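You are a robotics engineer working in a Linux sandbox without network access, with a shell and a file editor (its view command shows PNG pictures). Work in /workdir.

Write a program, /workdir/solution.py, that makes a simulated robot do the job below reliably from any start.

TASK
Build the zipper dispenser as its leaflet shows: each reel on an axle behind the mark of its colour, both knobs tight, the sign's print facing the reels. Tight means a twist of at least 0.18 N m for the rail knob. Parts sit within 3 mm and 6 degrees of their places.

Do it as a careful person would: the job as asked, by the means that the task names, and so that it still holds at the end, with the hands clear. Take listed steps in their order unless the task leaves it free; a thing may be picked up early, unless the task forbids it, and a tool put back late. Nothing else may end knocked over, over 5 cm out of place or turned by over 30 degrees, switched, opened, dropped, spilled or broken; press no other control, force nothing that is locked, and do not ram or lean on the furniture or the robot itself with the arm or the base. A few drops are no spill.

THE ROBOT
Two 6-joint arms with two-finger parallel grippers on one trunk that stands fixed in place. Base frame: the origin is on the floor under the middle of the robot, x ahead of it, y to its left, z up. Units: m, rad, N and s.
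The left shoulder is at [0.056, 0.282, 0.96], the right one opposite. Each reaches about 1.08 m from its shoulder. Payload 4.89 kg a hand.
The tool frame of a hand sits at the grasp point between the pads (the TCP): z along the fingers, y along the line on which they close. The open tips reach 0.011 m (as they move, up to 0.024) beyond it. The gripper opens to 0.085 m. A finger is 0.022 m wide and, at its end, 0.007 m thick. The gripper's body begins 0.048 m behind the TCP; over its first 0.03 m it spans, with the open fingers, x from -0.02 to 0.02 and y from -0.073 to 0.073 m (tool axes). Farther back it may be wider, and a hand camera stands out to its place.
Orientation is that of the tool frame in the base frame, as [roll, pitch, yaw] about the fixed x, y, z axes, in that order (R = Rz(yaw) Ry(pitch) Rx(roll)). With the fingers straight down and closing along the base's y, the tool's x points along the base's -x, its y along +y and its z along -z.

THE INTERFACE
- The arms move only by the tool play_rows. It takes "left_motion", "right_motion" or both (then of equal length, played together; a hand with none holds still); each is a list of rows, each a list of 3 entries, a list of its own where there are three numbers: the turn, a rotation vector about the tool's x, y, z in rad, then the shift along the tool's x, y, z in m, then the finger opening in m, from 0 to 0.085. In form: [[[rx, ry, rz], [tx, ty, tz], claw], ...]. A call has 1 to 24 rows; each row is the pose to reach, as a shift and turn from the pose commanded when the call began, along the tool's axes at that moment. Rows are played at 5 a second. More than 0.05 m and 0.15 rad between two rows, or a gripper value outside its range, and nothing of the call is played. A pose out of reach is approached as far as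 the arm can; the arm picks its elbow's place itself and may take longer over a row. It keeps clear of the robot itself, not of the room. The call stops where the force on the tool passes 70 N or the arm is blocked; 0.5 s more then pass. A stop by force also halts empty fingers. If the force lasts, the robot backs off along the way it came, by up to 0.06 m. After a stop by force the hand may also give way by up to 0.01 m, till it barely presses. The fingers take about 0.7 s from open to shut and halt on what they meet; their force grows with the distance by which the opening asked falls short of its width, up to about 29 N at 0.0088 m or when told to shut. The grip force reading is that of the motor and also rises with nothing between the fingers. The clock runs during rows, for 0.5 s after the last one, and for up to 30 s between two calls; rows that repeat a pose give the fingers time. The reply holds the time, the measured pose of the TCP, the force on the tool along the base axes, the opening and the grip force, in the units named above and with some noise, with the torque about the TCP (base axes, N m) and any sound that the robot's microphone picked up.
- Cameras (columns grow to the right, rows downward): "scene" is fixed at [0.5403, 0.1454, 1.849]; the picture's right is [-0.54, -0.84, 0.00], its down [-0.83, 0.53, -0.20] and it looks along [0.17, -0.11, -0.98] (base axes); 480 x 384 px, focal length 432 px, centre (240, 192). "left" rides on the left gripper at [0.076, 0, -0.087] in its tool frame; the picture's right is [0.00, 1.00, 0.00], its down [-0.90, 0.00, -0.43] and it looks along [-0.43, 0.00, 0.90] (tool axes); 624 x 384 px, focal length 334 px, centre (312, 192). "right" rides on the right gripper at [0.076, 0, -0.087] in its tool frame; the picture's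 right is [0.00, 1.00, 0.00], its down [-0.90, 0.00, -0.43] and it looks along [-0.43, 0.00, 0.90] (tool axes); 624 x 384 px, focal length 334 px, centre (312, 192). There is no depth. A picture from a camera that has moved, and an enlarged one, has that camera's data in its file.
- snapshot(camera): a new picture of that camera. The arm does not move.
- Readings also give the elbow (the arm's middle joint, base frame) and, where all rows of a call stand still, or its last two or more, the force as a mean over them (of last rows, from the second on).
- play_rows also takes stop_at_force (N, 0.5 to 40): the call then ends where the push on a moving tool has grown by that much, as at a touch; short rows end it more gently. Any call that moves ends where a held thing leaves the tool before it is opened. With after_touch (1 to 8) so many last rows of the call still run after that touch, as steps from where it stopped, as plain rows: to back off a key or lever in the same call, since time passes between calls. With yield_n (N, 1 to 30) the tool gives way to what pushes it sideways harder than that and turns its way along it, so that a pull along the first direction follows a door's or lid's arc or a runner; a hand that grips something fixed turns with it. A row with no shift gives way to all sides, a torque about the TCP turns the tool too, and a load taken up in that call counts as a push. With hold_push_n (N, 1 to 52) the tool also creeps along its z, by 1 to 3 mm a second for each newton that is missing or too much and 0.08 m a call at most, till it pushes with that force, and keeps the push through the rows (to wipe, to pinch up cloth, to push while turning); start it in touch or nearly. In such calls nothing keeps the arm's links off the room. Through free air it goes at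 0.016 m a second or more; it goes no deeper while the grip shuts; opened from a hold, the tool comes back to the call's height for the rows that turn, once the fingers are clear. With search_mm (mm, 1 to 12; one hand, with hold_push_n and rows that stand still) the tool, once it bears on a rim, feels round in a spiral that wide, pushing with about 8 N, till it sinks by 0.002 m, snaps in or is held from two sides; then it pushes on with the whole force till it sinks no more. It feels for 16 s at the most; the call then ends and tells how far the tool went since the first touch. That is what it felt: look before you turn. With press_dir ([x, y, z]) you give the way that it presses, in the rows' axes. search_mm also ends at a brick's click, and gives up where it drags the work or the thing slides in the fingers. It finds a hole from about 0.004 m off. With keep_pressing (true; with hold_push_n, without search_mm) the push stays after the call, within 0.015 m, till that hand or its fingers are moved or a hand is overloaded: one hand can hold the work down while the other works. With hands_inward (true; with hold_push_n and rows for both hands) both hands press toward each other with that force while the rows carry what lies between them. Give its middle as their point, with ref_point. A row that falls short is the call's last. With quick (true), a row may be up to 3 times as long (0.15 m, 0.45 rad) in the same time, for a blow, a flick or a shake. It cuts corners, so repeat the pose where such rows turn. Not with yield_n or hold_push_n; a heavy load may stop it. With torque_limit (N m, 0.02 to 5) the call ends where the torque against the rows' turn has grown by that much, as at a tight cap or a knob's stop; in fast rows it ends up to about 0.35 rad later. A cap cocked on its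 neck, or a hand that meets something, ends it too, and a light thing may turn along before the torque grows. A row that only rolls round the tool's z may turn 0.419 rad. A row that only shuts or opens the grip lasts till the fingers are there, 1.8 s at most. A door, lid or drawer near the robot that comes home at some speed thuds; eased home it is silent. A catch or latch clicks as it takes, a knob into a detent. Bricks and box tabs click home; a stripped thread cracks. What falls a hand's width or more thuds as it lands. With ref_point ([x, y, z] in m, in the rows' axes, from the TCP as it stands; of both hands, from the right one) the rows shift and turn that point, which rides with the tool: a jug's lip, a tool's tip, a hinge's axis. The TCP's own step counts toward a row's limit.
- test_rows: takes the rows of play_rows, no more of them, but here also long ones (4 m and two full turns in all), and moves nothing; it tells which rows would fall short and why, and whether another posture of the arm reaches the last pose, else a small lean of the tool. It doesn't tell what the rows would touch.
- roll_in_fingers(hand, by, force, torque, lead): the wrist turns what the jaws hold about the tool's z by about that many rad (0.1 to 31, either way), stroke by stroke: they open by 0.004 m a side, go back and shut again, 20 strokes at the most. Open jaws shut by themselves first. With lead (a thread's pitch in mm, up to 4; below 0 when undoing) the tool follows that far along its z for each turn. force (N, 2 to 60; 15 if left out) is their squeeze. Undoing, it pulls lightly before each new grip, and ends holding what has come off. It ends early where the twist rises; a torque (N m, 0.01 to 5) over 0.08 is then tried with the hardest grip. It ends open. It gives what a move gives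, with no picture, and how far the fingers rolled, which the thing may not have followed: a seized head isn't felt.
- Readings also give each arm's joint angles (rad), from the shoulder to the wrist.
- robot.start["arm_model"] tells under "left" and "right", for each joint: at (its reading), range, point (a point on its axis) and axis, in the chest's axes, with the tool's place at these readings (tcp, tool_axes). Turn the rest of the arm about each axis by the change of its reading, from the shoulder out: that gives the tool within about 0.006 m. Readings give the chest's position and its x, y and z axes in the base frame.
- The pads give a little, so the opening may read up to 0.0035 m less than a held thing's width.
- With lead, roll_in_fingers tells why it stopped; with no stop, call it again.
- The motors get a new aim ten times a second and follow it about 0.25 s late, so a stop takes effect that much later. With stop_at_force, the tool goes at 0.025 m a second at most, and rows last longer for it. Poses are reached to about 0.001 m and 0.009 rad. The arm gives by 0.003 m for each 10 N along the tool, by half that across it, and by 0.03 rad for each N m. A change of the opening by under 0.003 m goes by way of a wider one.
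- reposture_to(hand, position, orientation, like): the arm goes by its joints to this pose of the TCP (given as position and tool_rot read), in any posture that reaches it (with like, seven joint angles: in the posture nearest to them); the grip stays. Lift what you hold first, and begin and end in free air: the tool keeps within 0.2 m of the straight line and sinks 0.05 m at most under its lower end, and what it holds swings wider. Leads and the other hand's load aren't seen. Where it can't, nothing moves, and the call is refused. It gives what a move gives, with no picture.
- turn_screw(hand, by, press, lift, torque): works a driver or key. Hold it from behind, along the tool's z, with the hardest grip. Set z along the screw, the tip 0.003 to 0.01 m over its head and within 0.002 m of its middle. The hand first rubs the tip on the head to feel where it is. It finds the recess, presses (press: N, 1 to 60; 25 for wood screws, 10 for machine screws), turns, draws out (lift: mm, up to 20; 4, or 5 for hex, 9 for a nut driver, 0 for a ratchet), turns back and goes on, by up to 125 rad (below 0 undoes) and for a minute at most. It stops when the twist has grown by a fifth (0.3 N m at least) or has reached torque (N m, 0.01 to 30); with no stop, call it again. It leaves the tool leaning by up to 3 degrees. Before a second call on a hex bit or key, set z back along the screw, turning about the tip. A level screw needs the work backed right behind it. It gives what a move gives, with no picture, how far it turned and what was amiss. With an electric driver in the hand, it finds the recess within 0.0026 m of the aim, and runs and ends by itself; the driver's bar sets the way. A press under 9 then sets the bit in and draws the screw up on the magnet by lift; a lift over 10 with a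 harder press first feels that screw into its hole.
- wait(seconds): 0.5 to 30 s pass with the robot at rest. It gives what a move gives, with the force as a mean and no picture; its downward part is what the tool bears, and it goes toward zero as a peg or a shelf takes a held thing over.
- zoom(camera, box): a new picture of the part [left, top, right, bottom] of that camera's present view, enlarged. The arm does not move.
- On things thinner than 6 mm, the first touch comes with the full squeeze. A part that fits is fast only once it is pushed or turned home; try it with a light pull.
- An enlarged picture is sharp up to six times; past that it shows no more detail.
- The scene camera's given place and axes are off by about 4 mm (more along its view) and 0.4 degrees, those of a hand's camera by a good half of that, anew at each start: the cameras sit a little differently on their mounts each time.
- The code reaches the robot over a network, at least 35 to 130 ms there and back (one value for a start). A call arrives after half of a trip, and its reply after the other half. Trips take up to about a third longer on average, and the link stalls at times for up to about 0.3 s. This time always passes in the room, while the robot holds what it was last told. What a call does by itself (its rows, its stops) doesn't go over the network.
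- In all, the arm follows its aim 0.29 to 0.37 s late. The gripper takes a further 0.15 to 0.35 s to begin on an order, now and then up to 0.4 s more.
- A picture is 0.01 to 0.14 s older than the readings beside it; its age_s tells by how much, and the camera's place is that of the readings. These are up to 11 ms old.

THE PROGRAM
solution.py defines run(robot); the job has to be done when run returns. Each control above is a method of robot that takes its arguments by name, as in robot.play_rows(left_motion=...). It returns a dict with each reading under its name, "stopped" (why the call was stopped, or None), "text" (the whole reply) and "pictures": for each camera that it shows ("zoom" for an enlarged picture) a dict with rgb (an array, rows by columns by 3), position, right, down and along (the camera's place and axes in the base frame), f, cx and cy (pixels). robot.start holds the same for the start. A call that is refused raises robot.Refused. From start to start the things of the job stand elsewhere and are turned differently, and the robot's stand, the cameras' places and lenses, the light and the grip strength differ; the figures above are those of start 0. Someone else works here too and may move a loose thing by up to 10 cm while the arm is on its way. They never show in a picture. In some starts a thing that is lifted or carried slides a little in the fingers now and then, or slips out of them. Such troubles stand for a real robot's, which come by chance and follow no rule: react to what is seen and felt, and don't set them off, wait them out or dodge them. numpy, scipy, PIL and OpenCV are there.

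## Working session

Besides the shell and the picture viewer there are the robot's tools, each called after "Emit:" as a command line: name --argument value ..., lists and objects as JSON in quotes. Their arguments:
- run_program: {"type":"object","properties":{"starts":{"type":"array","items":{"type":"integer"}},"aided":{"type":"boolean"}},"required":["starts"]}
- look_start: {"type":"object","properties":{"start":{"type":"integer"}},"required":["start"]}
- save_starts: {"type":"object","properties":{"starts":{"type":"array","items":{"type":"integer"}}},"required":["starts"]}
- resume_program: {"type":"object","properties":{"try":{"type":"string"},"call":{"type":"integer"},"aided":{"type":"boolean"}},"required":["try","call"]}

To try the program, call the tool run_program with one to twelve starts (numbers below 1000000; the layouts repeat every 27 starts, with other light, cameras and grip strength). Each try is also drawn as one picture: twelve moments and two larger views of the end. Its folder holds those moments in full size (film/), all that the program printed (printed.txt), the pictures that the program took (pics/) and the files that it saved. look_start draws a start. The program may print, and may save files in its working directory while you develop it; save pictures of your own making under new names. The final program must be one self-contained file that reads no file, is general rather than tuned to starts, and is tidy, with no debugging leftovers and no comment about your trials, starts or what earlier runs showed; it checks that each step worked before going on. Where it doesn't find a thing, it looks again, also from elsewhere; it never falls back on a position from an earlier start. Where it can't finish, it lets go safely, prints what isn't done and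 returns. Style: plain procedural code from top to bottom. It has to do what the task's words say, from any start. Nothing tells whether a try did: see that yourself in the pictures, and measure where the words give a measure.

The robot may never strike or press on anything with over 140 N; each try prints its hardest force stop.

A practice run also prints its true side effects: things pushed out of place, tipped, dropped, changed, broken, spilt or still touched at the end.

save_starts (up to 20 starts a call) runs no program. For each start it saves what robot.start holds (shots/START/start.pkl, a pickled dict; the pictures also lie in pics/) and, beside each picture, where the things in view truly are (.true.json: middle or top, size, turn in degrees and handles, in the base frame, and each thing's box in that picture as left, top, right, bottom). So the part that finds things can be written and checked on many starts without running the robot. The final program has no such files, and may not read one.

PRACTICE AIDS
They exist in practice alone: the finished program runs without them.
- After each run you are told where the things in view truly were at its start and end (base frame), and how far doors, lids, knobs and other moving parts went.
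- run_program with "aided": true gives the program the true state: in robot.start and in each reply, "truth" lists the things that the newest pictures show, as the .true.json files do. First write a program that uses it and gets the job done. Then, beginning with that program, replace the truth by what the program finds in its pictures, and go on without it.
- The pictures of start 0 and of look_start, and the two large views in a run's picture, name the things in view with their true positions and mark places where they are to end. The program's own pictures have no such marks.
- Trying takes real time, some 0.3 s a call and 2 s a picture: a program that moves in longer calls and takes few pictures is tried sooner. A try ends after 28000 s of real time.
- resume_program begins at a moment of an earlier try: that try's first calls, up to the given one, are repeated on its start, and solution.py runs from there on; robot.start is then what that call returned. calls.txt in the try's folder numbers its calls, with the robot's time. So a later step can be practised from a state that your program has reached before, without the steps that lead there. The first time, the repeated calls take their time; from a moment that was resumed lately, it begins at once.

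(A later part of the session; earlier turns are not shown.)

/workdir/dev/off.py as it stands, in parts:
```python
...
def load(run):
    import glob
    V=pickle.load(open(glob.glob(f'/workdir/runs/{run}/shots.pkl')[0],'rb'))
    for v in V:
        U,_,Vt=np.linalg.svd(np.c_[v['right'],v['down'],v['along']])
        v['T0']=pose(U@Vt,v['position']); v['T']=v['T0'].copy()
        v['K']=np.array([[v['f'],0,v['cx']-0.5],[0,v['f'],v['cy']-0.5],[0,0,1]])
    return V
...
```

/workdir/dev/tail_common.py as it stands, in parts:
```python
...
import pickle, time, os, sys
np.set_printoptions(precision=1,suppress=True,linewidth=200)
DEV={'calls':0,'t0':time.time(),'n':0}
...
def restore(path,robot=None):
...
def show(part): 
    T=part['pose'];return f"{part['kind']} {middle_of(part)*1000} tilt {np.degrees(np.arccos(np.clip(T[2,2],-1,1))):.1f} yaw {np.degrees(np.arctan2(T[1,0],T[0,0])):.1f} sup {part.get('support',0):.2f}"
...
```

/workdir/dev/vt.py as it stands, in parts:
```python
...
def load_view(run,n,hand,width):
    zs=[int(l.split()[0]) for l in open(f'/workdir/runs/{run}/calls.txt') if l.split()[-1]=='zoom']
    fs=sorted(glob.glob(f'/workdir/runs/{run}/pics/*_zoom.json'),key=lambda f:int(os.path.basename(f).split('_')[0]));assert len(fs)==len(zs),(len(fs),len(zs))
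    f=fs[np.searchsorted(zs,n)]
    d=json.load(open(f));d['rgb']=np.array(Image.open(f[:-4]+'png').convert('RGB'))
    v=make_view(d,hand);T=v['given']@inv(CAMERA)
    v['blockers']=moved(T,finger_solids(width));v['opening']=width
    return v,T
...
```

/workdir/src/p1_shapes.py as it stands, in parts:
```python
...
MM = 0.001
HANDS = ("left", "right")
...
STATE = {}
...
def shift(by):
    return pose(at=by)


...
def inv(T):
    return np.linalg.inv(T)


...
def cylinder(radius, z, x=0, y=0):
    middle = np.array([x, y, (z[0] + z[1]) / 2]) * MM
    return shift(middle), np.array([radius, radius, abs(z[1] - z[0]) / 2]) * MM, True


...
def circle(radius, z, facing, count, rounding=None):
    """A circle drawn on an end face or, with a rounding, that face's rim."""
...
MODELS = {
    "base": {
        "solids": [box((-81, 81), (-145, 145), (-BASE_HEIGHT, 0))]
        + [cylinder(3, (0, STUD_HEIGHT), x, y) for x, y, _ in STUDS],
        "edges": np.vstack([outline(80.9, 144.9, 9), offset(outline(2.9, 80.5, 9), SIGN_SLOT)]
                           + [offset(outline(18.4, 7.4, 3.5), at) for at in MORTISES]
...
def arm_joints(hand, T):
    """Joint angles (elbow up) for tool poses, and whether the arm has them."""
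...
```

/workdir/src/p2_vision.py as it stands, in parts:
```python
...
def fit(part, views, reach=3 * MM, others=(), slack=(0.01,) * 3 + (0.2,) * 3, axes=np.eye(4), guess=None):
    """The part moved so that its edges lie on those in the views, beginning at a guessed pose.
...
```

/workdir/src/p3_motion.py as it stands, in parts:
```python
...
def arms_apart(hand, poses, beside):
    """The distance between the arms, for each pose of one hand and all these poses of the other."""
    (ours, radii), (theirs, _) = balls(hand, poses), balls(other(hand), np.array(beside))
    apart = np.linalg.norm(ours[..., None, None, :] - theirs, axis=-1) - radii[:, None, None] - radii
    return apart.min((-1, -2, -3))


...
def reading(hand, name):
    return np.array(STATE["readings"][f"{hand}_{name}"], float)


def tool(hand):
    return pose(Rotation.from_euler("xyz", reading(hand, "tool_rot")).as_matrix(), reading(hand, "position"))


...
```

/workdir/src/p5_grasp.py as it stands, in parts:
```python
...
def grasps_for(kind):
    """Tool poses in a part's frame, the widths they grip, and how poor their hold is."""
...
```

View /tmp/a.png

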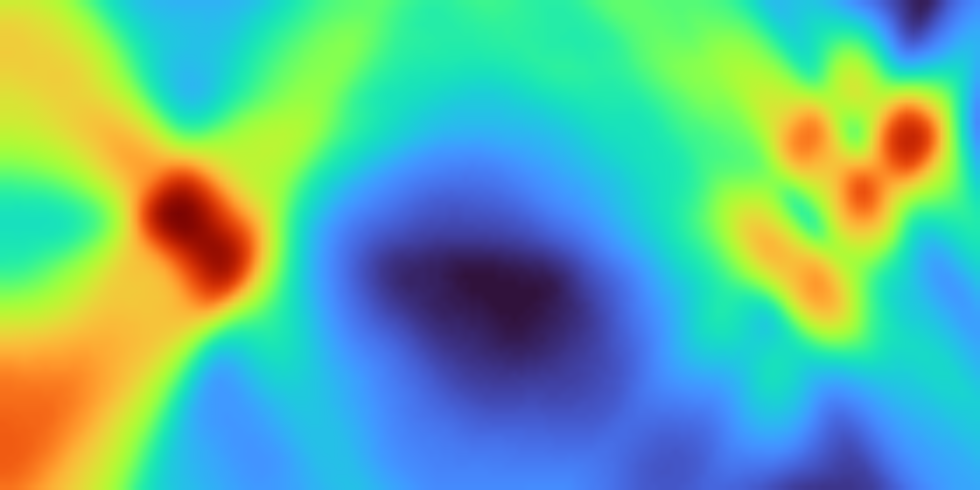

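```bash
cd /workdir; cat > /tmp/t.py <<'EOF'
exec(open('/workdir/dev/vt.py').read())
data=pickle.load(open('/tmp/reels.pkl','rb'))
old=dict(MODELS['reel'])
def variant(inner,teeth,rt=40.9,zt=2.55):
    rings=[ring for side in (1,-1) for ring in [circle(42,13*side,side,72,0.3),circle(24,13*side,side,48),circle(12,13*side,side,24)]+([circle(42,11.5*side,-side,inner,0.1)] if inner else [])+([circle(rt,zt*side,side,teeth,0.05)] if teeth else [])]
    return dict(old,edges=np.vstack(rings),solids=[cylinder(40.4,(-13,13)),cylinder(42,(11.5,13)),cylinder(42,(-13,-11.5))])
restore('runs/019_start5/ck_694_clear_hands.pkl')
bad=[p for p in STATE['parts'] if p['kind']=='reel' and abs(p['pose'][1,3]-0.419)<0.01 and p['pose'][0,3]<0.8][0]
own=[]
for s,n in ((0,567),(0,577),(0,659),(0,924),(1,587),(1,667),(2,748),(2,1098),(6,510),(6,589),(6,667),(5,1249)):
    restore(sorted(glob.glob(f'runs/019_start{s}/ck_*_reel.pkl'))[0])
    v,T=load_view(f'019_start{s}',n,'left',0.026);own.append((dict(v,slack=0.2*MM),T))
G=grasps_for('reel')[0]
for name,m in (('old',old),('teeth',variant(0,72)),('both',variant(36,72)),('both72',variant(72,72)),('teeth41',variant(0,72,40.6,2.7))):
    MODELS['reel']=m
    print(name,'views',np.mean([fit({'kind':'reel','pose':T},[v],1.5*MM)['support'] for T,v in data]))
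    a=fit(bad,bad['views'],2.5*MM);b=fit(dict(bad,pose=shift((0.0027,-0.0005,0.0065))@bad['pose']),bad['views'],2.5*MM);print('  bad',show(a),'| true',show(b))
    out=[]
    for v,T in own:
        r=[]
        for g in G[[0,2]] if len(G)==4 else G:
          for d in ((0,0,0),(-2.6,0,5)):
            p={'kind':'reel','pose':T@shift(np.array(d)*MM)@inv(g)}
            f=fit(p,[v],2.5*MM,(),np.array([1,0.4,1,5,15,5])*MM,T);r.append(f['support'])
        out.append(r)
    print(np.array(out).T)
EOF
sed -i 's/precision=1/precision=2/' /tmp/t.py; echo 'np.set_printoptions(precision=2)' > /tmp/h.py; sed -i '1a np.set_printoptions(precision=2)' /tmp/t.py; python3 /tmp/t.py
```

```text
old views 0.8248979834589336
  bad reel [752.44 419.59 782.36] tilt 90.4 yaw 0.1 sup 0.51 | true reel [757.53 419.3  788.62] tilt 90.3 yaw 0.6 sup 0.45
[[0.65 0.62 0.6  0.6  0.42 0.45 0.6  0.65 0.75 0.66 0.73 0.67]
 [0.67 0.67 0.61 0.63 0.59 0.51 0.51 0.46 0.74 0.61 0.69 0.39]
 [0.51 0.37 0.52 0.7  0.56 0.62 0.5  0.7  0.5  0.4  0.27 0.47]
 [0.59 0.62 0.56 0.49 0.59 0.54 0.59 0.72 0.71 0.49 0.64 0.48]]
teeth views 0.8482196545798646
  bad reel [747.45 418.9  790.4 ] tilt 90.6 yaw -0.8 sup 0.56 | true reel [745.41 419.35 787.98] tilt 91.0 yaw 0.4 sup 0.59
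[[0.81 0.78 0.77 0.72 0.66 0.67 0.66 0.8  0.89 0.76 0.89 0.82]
 [0.59 0.59 0.62 0.48 0.71 0.81 0.54 0.7  0.46 0.47 0.63 0.41]
 [0.53 0.71 0.63 0.52 0.75 0.77 0.62 0.78 0.79 0.57 0.87 0.55]
 [0.6  0.6  0.48 0.53 0.54 0.57 0.57 0.45 0.47 0.49 0.47 0.42]]
both views 0.851234505559424
  bad reel [747.96 419.03 790.07] tilt 90.6 yaw -1.1 sup 0.59 | true reel [744.74 418.52 790.68] tilt 90.0 yaw 0.0 sup 0.93
[[0.78 0.77 0.78 0.77 0.61 0.65 0.69 0.77 0.88 0.74 0.88 0.76]
 [0.58 0.56 0.57 0.48 0.71 0.79 0.5  0.75 0.45 0.48 0.76 0.44]
 [0.69 0.7  0.64 0.66 0.77 0.81 0.64 0.79 0.76 0.6  0.81 0.65]
 [0.63 0.61 0.57 0.51 0.59 0.63 0.59 0.55 0.46 0.51 0.43 0.42]]
both72 views 0.8498259763631137
  bad reel [748.2  419.1  789.65] tilt 90.6 yaw -1.2 sup 0.60 | true reel [747.91 419.1  789.67] tilt 90.7 yaw -1.2 sup 0.58
[[0.81 0.78 0.81 0.8  0.64 0.73 0.69 0.76 0.88 0.81 0.86 0.8 ]
 [0.61 0.61 0.6  0.44 0.79 0.79 0.53 0.76 0.66 0.44 0.8  0.42]
 [0.69 0.69 0.71 0.72 0.8  0.85 0.66 0.81 0.8  0.7  0.84 0.62]
 [0.63 0.58 0.56 0.46 0.71 0.68 0.38 0.58 0.43 0.53 0.48 0.39]]
teeth41 views 0.8391113353387252
  bad reel [748.22 418.93 789.86] tilt 90.6 yaw -0.9 sup 0.54 | true reel [743.46 419.23 789.12] tilt 90.9 yaw 0.2 sup 0.74
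[[0.83 0.78 0.74 0.79 0.65 0.58 0.64 0.78 0.89 0.77 0.88 0.8 ]
 [0.6  0.61 0.67 0.52 0.77 0.8  0.58 0.68 0.58 0.52 0.64 0.53]
 [0.78 0.72 0.7  0.59 0.76 0.75 0.61 0.81 0.8  0.65 0.84 0.68]
 [0.6  0.58 0.57 0.66 0.61 0.61 0.61 0.57 0.5  0.55 0.55 0.51]]
```

```bash
cd /workdir; ls runs/019_start5/ck_96* ; cat > /tmp/t.py <<'EOF'
exec(open('/workdir/dev/vt.py').read())
np.set_printoptions(precision=3)
for ck in sorted(glob.glob('runs/019_start5/ck_96*')):
    restore(ck)
    print(ck);print(STATE['readings']['text'][:1500])
    for h in HANDS: print(h,tool(h)[:3,3],arm_joints(h,tool(h)),reading(h,'joint angles'))
    print(arms_apart('right',tool('right'),[tool('left')]))
EOF
python3 /tmp/t.py; sed -n 955,966p runs/019_start5/calls.txt
```

```text
runs/019_start5/ck_960_clear_hands.pkl
runs/019_start5/ck_966_clear_hands.pkl
runs/019_start5/ck_960_clear_hands.pkl
t: 2281.7
left_position: [0.7433, 0.3254, 0.8097]
left_tool_rot: [-3.141, -0.176, 1.576]
left_ft_force: [0.2, 0.2, -0.1]
left_moment: [-0.02, 0.0, -0.01]
left_grip_width: 0.012
left_finger_force: 27.8
left_joint angles: [0.003, 0.696, 0.0, 1.527, 2.22, 1.747, -1.562]
left_elbow: [0.331, 0.4125, 1.2861]
right_position: [0.5123, 0.3006, 0.9525]
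right_tool_rot: [2.234, -0.021, 1.59]
right_ft_force: [0.2, 0.1, -0.8]
right_moment: [0.0, 0.0, 0.02]
right_grip_width: 0.0002
right_finger_force: 22.9
right_joint angles: [1.042, 0.866, 0.0, 1.215, 2.679, 2.3, 2.368]
right_elbow: [0.2194, -0.137, 1.237]
right hand out of reach, approached as far as the arm can: row 9 (row 9: the arm would meet the other arm; short by 0.023 m and 0.052 rad)
right joints allow a turn about the tool's z of: [0.698, 0.0]
chest position: [0.0, -0.0004, 0.9601]
chest axes: [[1.0, -0.0001, 0.0], [0.0001, 1.0, 0.0], [0.0, 0.0, 1.0]]
left [0.743 0.325 0.81 ] (array([ 0.004,  0.696,  1.526,  2.22 ,  1.747, -1.561]), np.True_) [ 0.003  0.696  0.     1.527  2.22   1.747 -1.562]
right [0.512 0.301 0.953] (array([1.042, 0.865, 1.214, 2.679, 2.3  , 2.369]), np.True_) [1.042 0.866 0.    1.215 2.679 2.3   2.368]
0.02100050096944059
runs/019_start5/ck_966_clear_hands.pkl
t: 2297.1
left_position: [0.4016, 0.3009, 1.1227]
left_tool_rot: [3.141, -0.004, -3.142]
left_ft_force: [0.9, -0.5, -0.4]
left_moment: [0.0, -0.01, -0.01]
left_grip_width: 0.0246
left_finger_force: 0.1
left_joint angles: [-0.044, -0.374, 0.0, 1.922, 1.545, 1.571, -0.044]
left_elbow: [-0.0967, 0.4071, 1.3546]
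right_position: [0.3954, -0.4162, 1.1146]
right_tool_rot: [3.14, 0.002, 3.136]
right_ft_force: [-0.8, 0.3, 0.2]
right_moment: [-0.03, 0.0, -0.01]
right_grip_width: 0.0002
right_finger_force: 22.4
right_joint angles: [-0.401, -0.449, 0.0, 1.986, 1.538, 1.569, -0.394]
right_elbow: [-0.1053, -0.342, 1.3447]
left joints allow a turn about the tool's z of: [2.967, -2.967]
chest position: [0.0, -0.0003, 0.9601]
chest axes: [[1.0, 0.0001, 0.0], [-0.0001, 1.0, 0.0], [0.0, 0.0, 1.0]]
left [0.402 0.301 1.123] (array([-0.043, -0.373,  1.92 ,  1.543,  1.572, -0.044]), np.True_) [-0.044 -0.374  0.     1.922  1.545  1.571 -0.044]
right [ 0.395 -0.416  1.115] (array([-0.401, -0.45 ,  1.986,  1.537,  1.569, -0.396]), np.True_) [-0.401 -0.449  0.     1.986  1.538  1.569 -0.394]
0.36498253197514285
955 2270.2 s play_rows
956 2270.3 s zoom
957 2275.6 s play_rows
958 2277.1 s play_rows
959 2277.2 s zoom
960 2281.7 s play_rows
961 2282.9 s play_rows
962 2284.0 s play_rows
963 2285.7 s play_rows
964 2288.2 s play_rows
965 2293.0 s play_rows
966 2297.1 s play_rows
```

```bash
cd /workdir; wc -l src/*.py; cat build.sh; cat lg.sh; cat dev/ed.py; ls dev; ls -d tries/* 2>/dev/null | head; ls | head -50
```

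```text
   367 src/p1_shapes.py
   577 src/p2_vision.py
   339 src/p3_motion.py
   243 src/p4_survey.py
   415 src/p5_grasp.py
   299 src/p6_task.py
  2240 total
#!/bin/bash
cd /workdir
if [ -z "$1" ]; then cat src/p*.py > solution.py; else cat src/p*.py dev/tail_common.py "$@" > solution.py; fi
python3 -m py_compile solution.py && wc -l solution.py
#!/bin/bash
# lg.sh run from to
grep -v "^\S* t=\S* real=\S*      " runs/$1/log.txt | grep -v checkpoint | sed 's/ t=[0-9]* real=[0-9]*//' | sed 's/play_rows stopped: stopped in row/stop/; s/: the force on the tool changed by as much.*/ F/' | awk -v a=${2:-0} -v b=${3:-99999} '{n=substr($1,2)+0; if (n>=a && n<=b) print}' | cut -c1-${4:-190}
class F:
    def __init__(s,name): s.name='/workdir/src/'+name; s.t=open(s.name).read()
    def rep(s,a,b):
        assert s.t.count(a)==1,(a,s.t.count(a)); s.t=s.t.replace(a,b); s.save()
    def fn(s,name,text):
        "replace a whole top-level function"
        a=s.t.index('def '+name+'('); b=s.t.find('\n\n\n',a); b=len(s.t) if b<0 else b
        s.t=s.t[:a]+text.strip('\n')+(s.t[b:] or '\n'); s.save()
    def save(s): open(s.name,'w').write(s.t)
p1,p2,p3,p4,p5,p6=[F(n) for n in ('p1_shapes.py','p2_vision.py','p3_motion.py','p4_survey.py','p5_grasp.py','p6_task.py')]
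cal0.py
cal1.py
cal2.py
cal_0.pkl
cal_1.pkl
cal_10.pkl
cal_4.pkl
cal_5.pkl
cal_6.pkl
cal_7.pkl
cal_8.pkl
cal_9.pkl
e1.py
e2.py
e3.py
ed.py
lib0.py
lib1.py
lint.py
map_0.pkl
map_1.pkl
map_10.pkl
map_4.pkl
map_5.pkl
map_6.pkl
map_7.pkl
map_8.pkl
map_9.pkl
off.py
prep.py
st1.py
st_0.pkl
st_1.pkl
st_10.pkl
st_4.pkl
st_5.pkl
st_6.pkl
st_7.pkl
st_8.pkl
st_9.pkl
t1.py
t2.py
t3.py
t4.py
t5.py
t6.py
tail_a.py
tail_common.py
tail_log.py
tail_probe.py
tail_r.py
tail_s.py
vt.py
__pycache__
build.sh
dev
lg.sh
mont.py
pics
runs
shots
solution.py
src
start0
tr.py
```

```bash
cd /workdir; cat src/p1_shapes.py
```

```text
"""Builds the zipper dispenser: uprights, rail, knobs, reels on axles, sign.

The hand cameras are calibrated on the dispenser's base and survey the bench
into a height map.  Parts are found in that map and located by fitting their
edges to close pictures.  Grasps and paths are planned against the map.
Poses are 4 x 4 matrices in the robot's base frame; units are m, rad and N.
"""
import collections
import functools
import itertools

import cv2
import numpy as np
from scipy import ndimage
from scipy.spatial.transform import Rotation

MM = 0.001
HANDS = ("left", "right")
EX, EY, EZ = np.eye(3)
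STATE = {}


# ---------------------------------------------------------------- geometry

def pose(rot=np.eye(3), at=(0, 0, 0)):
    out = np.eye(4)
    out[:3, :3], out[:3, 3] = rot, at
    return out


def shift(by):
    return pose(at=by)


def turn(vector):
    return pose(Rotation.from_rotvec(vector).as_matrix())


def turn_vector(T):
    return Rotation.from_matrix(T[..., :3, :3]).as_rotvec()


def inv(T):
    return np.linalg.inv(T)


def unit(v):
    v = np.asarray(v, float)
    return v / (np.linalg.norm(v, axis=-1, keepdims=True) + 1e-12)


def place(T, points):
    """Points (n x 3) as seen outside the frame or stack of frames T."""
    return np.asarray(points) @ np.swapaxes(T[..., :3, :3], -1, -2) + T[..., None, :3, 3]


def spot(T, point):
    return T[..., :3, :3] @ np.asarray(point, float) + T[..., :3, 3]


def frame(z, x, at=(0, 0, 0)):
    """The frame with this z axis whose x axis lies nearest to x."""
    z = unit(z)
    y = unit(np.cross(z, np.asarray(x, float) + [1e-6, 2e-6, 3e-6]))
    return pose(np.c_[np.cross(y, z), y, z], at)


def nudged(T, step, about):
    """T shifted by step[:3] and turned by step[3:] about a point."""
    return shift(about + step[:3]) @ turn(step[3:]) @ shift(-about) @ T


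def distance(A, B):
    return np.linalg.norm(A[..., :3, 3] - B[..., :3, 3], axis=-1)


def angle(A, B):
    trace = (A[..., :3, :3] * B[..., :3, :3]).sum((-1, -2))
    return np.arccos(np.clip((trace - 1) / 2, -1, 1))


# ------------------------------------------------------------------ solids
# A solid is (pose, half sizes, is it a cylinder round its z).

def box(x, y, z):
    """A box from three ranges in mm."""
    span = np.sort(np.array([x, y, z], float), axis=1) * MM
    return shift(span.mean(1)), (span[:, 1] - span[:, 0]) / 2, False


def cylinder(radius, z, x=0, y=0):
    middle = np.array([x, y, (z[0] + z[1]) / 2]) * MM
    return shift(middle), np.array([radius, radius, abs(z[1] - z[0]) / 2]) * MM, True


def link(a, b, half_width, radius):
    """A gripper link between two joints given as (y, z) in mm."""
    a, b = np.array([0, *a]) * MM, np.array([0, *b]) * MM
    half = [half_width * MM, radius * MM, np.linalg.norm(b - a) / 2 + 0.8 * radius * MM]
    return frame(b - a, EX, (a + b) / 2), np.array(half), False


def moved(T, solids):
    return [(T @ at, half, is_round) for at, half, is_round in solids]


def first_hit(solids, starts, ends, grow=0.0):
    """How far along each line (0 to 1) it first meets a solid; inf if never."""
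    if not len(solids) or not len(starts):
        return np.full(len(starts), np.inf)
    at, half, is_round = map(np.array, zip(*solids))
    ends = np.broadcast_to(ends, starts.shape)
    start, end = starts.mean(0), ends.mean(0)
    spread = np.sqrt(max(((starts - start) ** 2).sum(1).max(), ((ends - end) ** 2).sum(1).max()))
    aside = np.linalg.norm(np.cross(at[:, :3, 3] - start, unit(end - start)), axis=1)
    near = aside < np.linalg.norm(half + grow, axis=1) + spread
    axes, half = at[near, :3, :3].transpose(2, 0, 1), (half[near].T + grow)[..., None]
    p = axes @ starts.T - (axes * at[near, :3, 3]).sum(-1, keepdims=True)
    d = axes @ (ends - starts).T + 1e-12
    middle, span = -p / d, half / np.abs(d)
    a, b = d[0] ** 2 + d[1] ** 2, p[0] * d[0] + p[1] * d[1]
    root = b * b - a * (p[0] ** 2 + p[1] ** 2 - half[0] ** 2)
    wall = is_round[near]
    middle[:2, wall], span[:2, wall] = (-b / a)[wall], (np.sqrt(np.maximum(root, 0)) / a)[wall]
    enter, leave = np.maximum((middle - span).max(0), 0), np.minimum((middle + span).min(0), 1)
    return np.where(enter < leave, enter, np.inf).min(0, initial=np.inf)


def gap_to(solids, points):
    """The distance of points from the nearest solid, below 0 inside."""
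    gap = np.full(points.shape[:-1], np.inf)
    for at, half, is_round in solids:
        p = np.abs((points - at[:3, 3]) @ at[:3, :3])
        if is_round:
            p = np.stack([np.hypot(p[..., 0], p[..., 1]) - half[0], p[..., 2] - half[2]], -1)
        else:
            p = p - half
        gap = np.minimum(gap, np.linalg.norm(np.maximum(p, 0), axis=-1) + np.minimum(p.max(-1), 0))
    return gap


def skin(solids, spacing):
    """Points spread over the surfaces of solids."""
    found = []
    for at, half, is_round in solids:
        axes = [np.linspace(-1, 1, int(np.ceil(2 * h / spacing)) + 1) for h in half]
        p = np.stack(np.meshgrid(*axes), -1).reshape(-1, 3)
        p = p[np.abs(p).max(1) > 0.999]
        if is_round:
            p[:, :2] = unit(p[:, :2]) * np.abs(p[:, :2]).max(1, keepdims=True)
        found.append(place(at, p * half))
    return np.vstack(found)


# ------------------------------------------------------------------- parts
# An edge sample is a row: point, direction, the two face normals, rounding.

def edge(a, b, normal1, normal2, rounding=0.0, spacing=3.0):
    """Samples along a straight edge (mm), mirrored in x and y."""
    a, b = np.array(a, float), np.array(b, float)
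    count = max(1, round(np.linalg.norm(b - a) / spacing))
    rows = []
    for t in (np.arange(count) + 0.5) / count:
        point = a + t * (b - a) - rounding * (normal1 + normal2)
        for sx, sy in itertools.product((1, -1), repeat=2):
            flip = np.array([sx, sy, 1])
            rows.append(np.r_[point * flip * MM, unit(b - a) * flip,
                              normal1 * flip, normal2 * flip, rounding * MM])
    return np.array(rows)


def offset(edges, by):
    return edges + np.r_[np.array(by) * MM, np.zeros(10)]


def outline(half_x, half_y, spacing):
    """A rectangle drawn on a face that looks up."""
    return np.vstack([edge((half_x, 0, 0), (half_x, half_y - 1, 0), EZ, EZ, 0, spacing),
                      edge((0, half_y, 0), (half_x - 1, half_y, 0), EZ, EZ, 0, spacing)])


def circle(radius, z, facing, count, rounding=None):
    """A circle drawn on an end face or, with a rounding, that face's rim."""
    rows = []
    for a in np.arange(count) * 2 * np.pi / count:
        out, face = np.array([np.cos(a), np.sin(a), 0]), facing * EZ
        side, r = (face, 0) if rounding is None else (out, rounding)
        point = radius * out + z * EZ - r * (side + face)
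        rows.append(np.r_[point * MM, np.cross(EZ, out), side, face, r * MM])
    return np.array(rows)


def flanks(radius, z, count):
    """The two lines that bound a cylinder, wherever it is seen from."""
    return np.array([np.r_[0, 0, h * MM, side * EZ, np.zeros(6), radius * MM]
                     for h in np.linspace(*z, count) for side in (1, -1)])


def block(x, y, z, rounding, spacing):
    """The twelve edges of a box that is centred in x and y."""
    rows = [edge((x, y, z[0] + 1), (x, y, z[1] - 1), EX, EY, rounding, spacing)]
    for h, face in zip(z, (-EZ, EZ)):
        rows.append(edge((0, y, h), (x - 1, y, h), EY, face, rounding, spacing))
        rows.append(edge((x, 0, h), (x, y - 1, h), EX, face, rounding, spacing))
    return np.vstack(rows)


# Places on the base (mm): x toward the sign, y to the left, z = 0 on its top.
MORTISES = [(11, y, 0) for y in (112, 56, 0, -56, -112)]
MARKS = [(-42, y, 0) for y in (84, 28, -28, -84)]
STUDS = [(-65, 128, 0), (-65, -128, 0)]
RAIL_MIDDLE, SIGN_SLOT = (-65, 0, 0), (67, 0, 0)
BASE_HEIGHT, STUD_HEIGHT, RAIL_HEIGHT, AXLE_HEIGHT, SLOT_DEPTH = 22, 24, 14, 50, 14
AXLE_LENGTH, KNOB_TORQUE = 49 * MM, 0.28

HALF_TURNS = [np.eye(4), turn(np.pi * EZ)]
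END_FOR_END = [np.eye(4), turn(np.pi * EX)]
MODELS = {
    "base": {
        "solids": [box((-81, 81), (-145, 145), (-BASE_HEIGHT, 0))]
        + [cylinder(3, (0, STUD_HEIGHT), x, y) for x, y, _ in STUDS],
        "edges": np.vstack([outline(80.9, 144.9, 9), offset(outline(2.9, 80.5, 9), SIGN_SLOT)]
                           + [offset(outline(18.4, 7.4, 3.5), at) for at in MORTISES]
                           + [offset(outline(8.1, 15.1, 3.5), at) for at in MARKS]
                           + [offset(outline(5.65, 12.65, 5), at) for at in MARKS]),
        "same": [np.eye(4)], "round": False},
    "upright": {
        "solids": [box((-25, 25), (-12, 12), (0, 44)), box((-18, 18), (-7, 7), (-16, 2)),
                   box((6.5, 25), (-12, 12), (42, 66)), box((-25, -6.5), (-12, 12), (42, 66)),
                   box((-8, 8), (-1.5, 1.5), (42, 66))],
        "edges": np.vstack([edge(*line, 0.8) for line in (
            ((25, 12, 1), (25, 12, 65), EX, EY), ((7.5, 12, 66), (24, 12, 66), EY, EZ),
            ((25, 0, 66), (25, 11, 66), EX, EZ), ((0, 12, 0), (24, 12, 0), EY, -EZ),
            ((25, 0, 0), (25, 11, 0), EX, -EZ), ((6.5, 12, 45), (6.5, 12, 65), -EX, EY),
            ((0, 12, 44), (5.5, 12, 44), EY, EZ), ((6.5, 2.5, 66), (6.5, 11, 66), -EX, EZ),
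            ((0, 1.5, 66), (5.5, 1.5, 66), EY, EZ), ((18, 7, -15), (18, 7, -1), EX, EY),
            ((0, 7, -16), (17, 7, -16), EY, -EZ), ((18, 0, -16), (18, 6, -16), EX, -EZ))]),
        "same": HALF_TURNS, "round": False},
    "rail": {
        "solids": [box((-8, 8), (-118, 118), (6, 14)), box((-8, 8), (116, 140), (0, 14)),
                   box((-8, 8), (-140, -116), (0, 14))],
        "edges": np.vstack([edge((8, 0, 14), (8, 115, 14), EX, EZ, 0.5, 4),
                            edge((8, 0, 6), (8, 115, 6), EX, -EZ, 0.5, 6)]
                           + [offset(part, (0, y, 0)) for y in (128, -128) for part in (
                               block(8, 12, (0, 14), 0.5, 3.5),
                               circle(4, 14, 1, 16), circle(4, 0, -1, 16))]),
        "same": HALF_TURNS, "round": False},
    "knob": {
        "solids": [cylinder(9.5, (0, 20)), cylinder(12.2, (0, 17))],
        "edges": np.vstack([circle(12.7, 20, 1, 48, 3.5), circle(12, 0, -1, 48, 0.1),
                            circle(3.3, 0, -1, 24), flanks(12.7, (4, 16), 8)]),
        "same": [np.eye(4)], "round": True},
    "axle": {
        "solids": [cylinder(5.6, (-24, 24))],
        "edges": np.vstack([circle(6, 24.5, 1, 20, 2), circle(6, -24.5, -1, 20, 2),
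                            flanks(6, (-21, 21), 20)]),
        "same": END_FOR_END, "round": True},
    "reel": {
        "solids": [cylinder(42, (-13, 13))],
        "edges": np.vstack([ring for side in (1, -1) for ring in (
            circle(42, 13 * side, side, 72, 0.3), circle(24, 13 * side, side, 48),
            circle(12, 13 * side, side, 24))]),
        "same": END_FOR_END, "round": True},
    "sign": {
        "solids": [box((-2.5, 2.5), (-80, 80), (0, 150))],
        "edges": np.array([row for row in block(2.5, 80, (0, 150), 0.2, 4)
                           if row[2] > 1 * MM or abs(row[1]) > 62 * MM]),
        "same": [np.eye(4)], "round": False},
}


def model_of(part):
    return part.get("model", MODELS[part["kind"]])


def solids_of(part):
    return moved(part["pose"], model_of(part)["solids"])


def middle_of(part):
    return spot(part["pose"], MODELS[part["kind"]]["solids"][0][0][:3, 3])


def on_base(at, up=0):
    """The pose of a place on the base that is given in mm."""
    return STATE["base"]["pose"] @ shift((np.array(at) + up * EZ) * MM)


# ------------------------------------------------------------ hand and arm

CAMERA = pose(np.c_[EY, [-0.9033, 0, -0.4291], [-0.4291, 0, 0.9033]], (0.076, 0, -0.087))
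UPPER_ARM, FOREARM, SIDE_STEP, WRIST, HAND = 0.425, 0.392, 0.134, 0.1, 0.242
SHOULDER = np.array([0.06, -0.42, 0.96])
JOINT_RANGE = np.array([[-1.5, 1.5], [-1.5, 1.8], [0.2, 2.7],
                        [-1.0, 4.6], [0.35, 2.8], [-2.97, 2.97]])
MIRROR = {"right": np.eye(4), "left": np.diag([1.0, -1, 1, 1])}
WIDEST = 0.085


def tip_reach(opening):
    """How far the finger tips reach beyond the TCP."""
    return np.sqrt(0.0571 ** 2 - (0.0376 - (WIDEST - opening) / 2) ** 2) - 0.032


def finger_solids(opening):
    w, t = opening / 2 / MM, tip_reach(opening) / MM
    corner = [np.interp(w, (0, 13, 25, 43), v) for v in ((55, 59, 63, 63), (-62, -68, -74, -85))]
    solids = []
    for s in (1, -1):
        inner, outer = (s * (w + 7.5), t - 44), (s * (w + 26), t - 50)
        middle = (s * (0.6 * (w + 7.5) + 5.2), 0.6 * (t - 44) - 31)
        solids += [box((-11, 11), (s * w, s * (w + 7)), (t - 38, t)),
                   box((-8, 8), (s * (w + 6), s * (w + 13)), (t - 40, t - 6)),
                   link(inner, outer, 14, 6.5), link(outer, (s * corner[0], corner[1]), 14, 6.5),
                   link(inner, middle, 14, 6), link(middle, (s * 13, -77), 19.5, 6)]
    return solids


def hand_solids(opening):
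    housing = (CAMERA @ shift((0, 0, -0.013)), np.full(3, 0.014), False)
    return finger_solids(opening) + [
        box((-15, 15), (-26, 26), (-70, -47)), box((-15, 15), (-43, 43), (-102, -64)),
        cylinder(39, (-200, -99)), box((-56, -30), (-17, 17), (-120, -80)),
        box((36, 72), (-8, 8), (-126, -100)), housing]


def arm_joints(hand, T):
    """Joint angles (elbow up) for tool poses, and whether the arm has them."""
    T = MIRROR[hand] @ T @ MIRROR[hand]
    x, z = T[..., :3, 0], T[..., :3, 2]
    p = T[..., :3, 3] - HAND * z - SHOULDER
    swing = np.arctan2(p[..., 1], p[..., 0]) - np.arcsin(
        np.clip(SIDE_STEP / np.hypot(p[..., 0], p[..., 1]), -1, 1))
    out = np.stack([np.cos(swing), np.sin(swing), 0 * swing], -1)
    across = np.cross(EZ, out)
    axis = unit(np.cross(z, across))
    wrist = p - WRIST * axis
    r, h = (wrist * out).sum(-1), wrist[..., 2]
    elbow = np.arccos(np.clip(
        (r * r + h * h - UPPER_ARM ** 2 - FOREARM ** 2) / (2 * UPPER_ARM * FOREARM), -1, 1))
    lean = np.arctan2(r, h) - np.arctan2(FOREARM * np.sin(elbow), UPPER_ARM + FOREARM * np.cos(elbow))
    q = np.stack([swing, lean, elbow,
                  lean + elbow + np.arctan2(axis[..., 2], (axis * out).sum(-1)),
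                  np.arccos(np.clip((z * across).sum(-1), -1, 1)),
                  np.arctan2((np.cross(x, axis) * z).sum(-1), -(axis * x).sum(-1))], -1)
    return q, np.all((q > JOINT_RANGE[:, 0]) & (q < JOINT_RANGE[:, 1]), -1)


def arm_shape(hand, q):
    """Tool poses for joint angles, and points along the arm's middle line."""
    swing, lean, elbow, bend, tilt, roll = (q[..., i, None] for i in range(6))
    out = np.cos(swing) * EX + np.sin(swing) * EY
    across = np.cross(EZ, out)
    at_elbow = SHOULDER + UPPER_ARM * (np.sin(lean) * out + np.cos(lean) * EZ)
    at_wrist = at_elbow + FOREARM * (np.sin(lean + elbow) * out + np.cos(lean + elbow) * EZ)
    axis = np.cos(bend - lean - elbow) * out + np.sin(bend - lean - elbow) * EZ
    z = np.sin(tilt) * np.cross(across, axis) + np.cos(tilt) * across
    x = -np.cos(roll) * axis - np.sin(roll) * np.cross(z, axis)
    knee = at_wrist + SIDE_STEP * across
    root = knee + WRIST * axis
    T = np.zeros(q.shape[:-1] + (4, 4))
    T[..., :3, :], T[..., 3, 3] = np.stack([x, np.cross(z, x), z, root + HAND * z], -1), 1
    points = [at_elbow + t * (at_wrist - at_elbow) for t in (0, 0.25, 0.5, 0.75, 1)]
    points += [at_elbow + SIDE_STEP * across, (at_wrist + knee) / 2, knee - 0.02 * axis,
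               (knee + root) / 2, root - 0.02 * z, root + 0.04 * z]
    return MIRROR[hand] @ T @ MIRROR[hand], np.stack(points, -2) @ MIRROR[hand][:3, :3]
```

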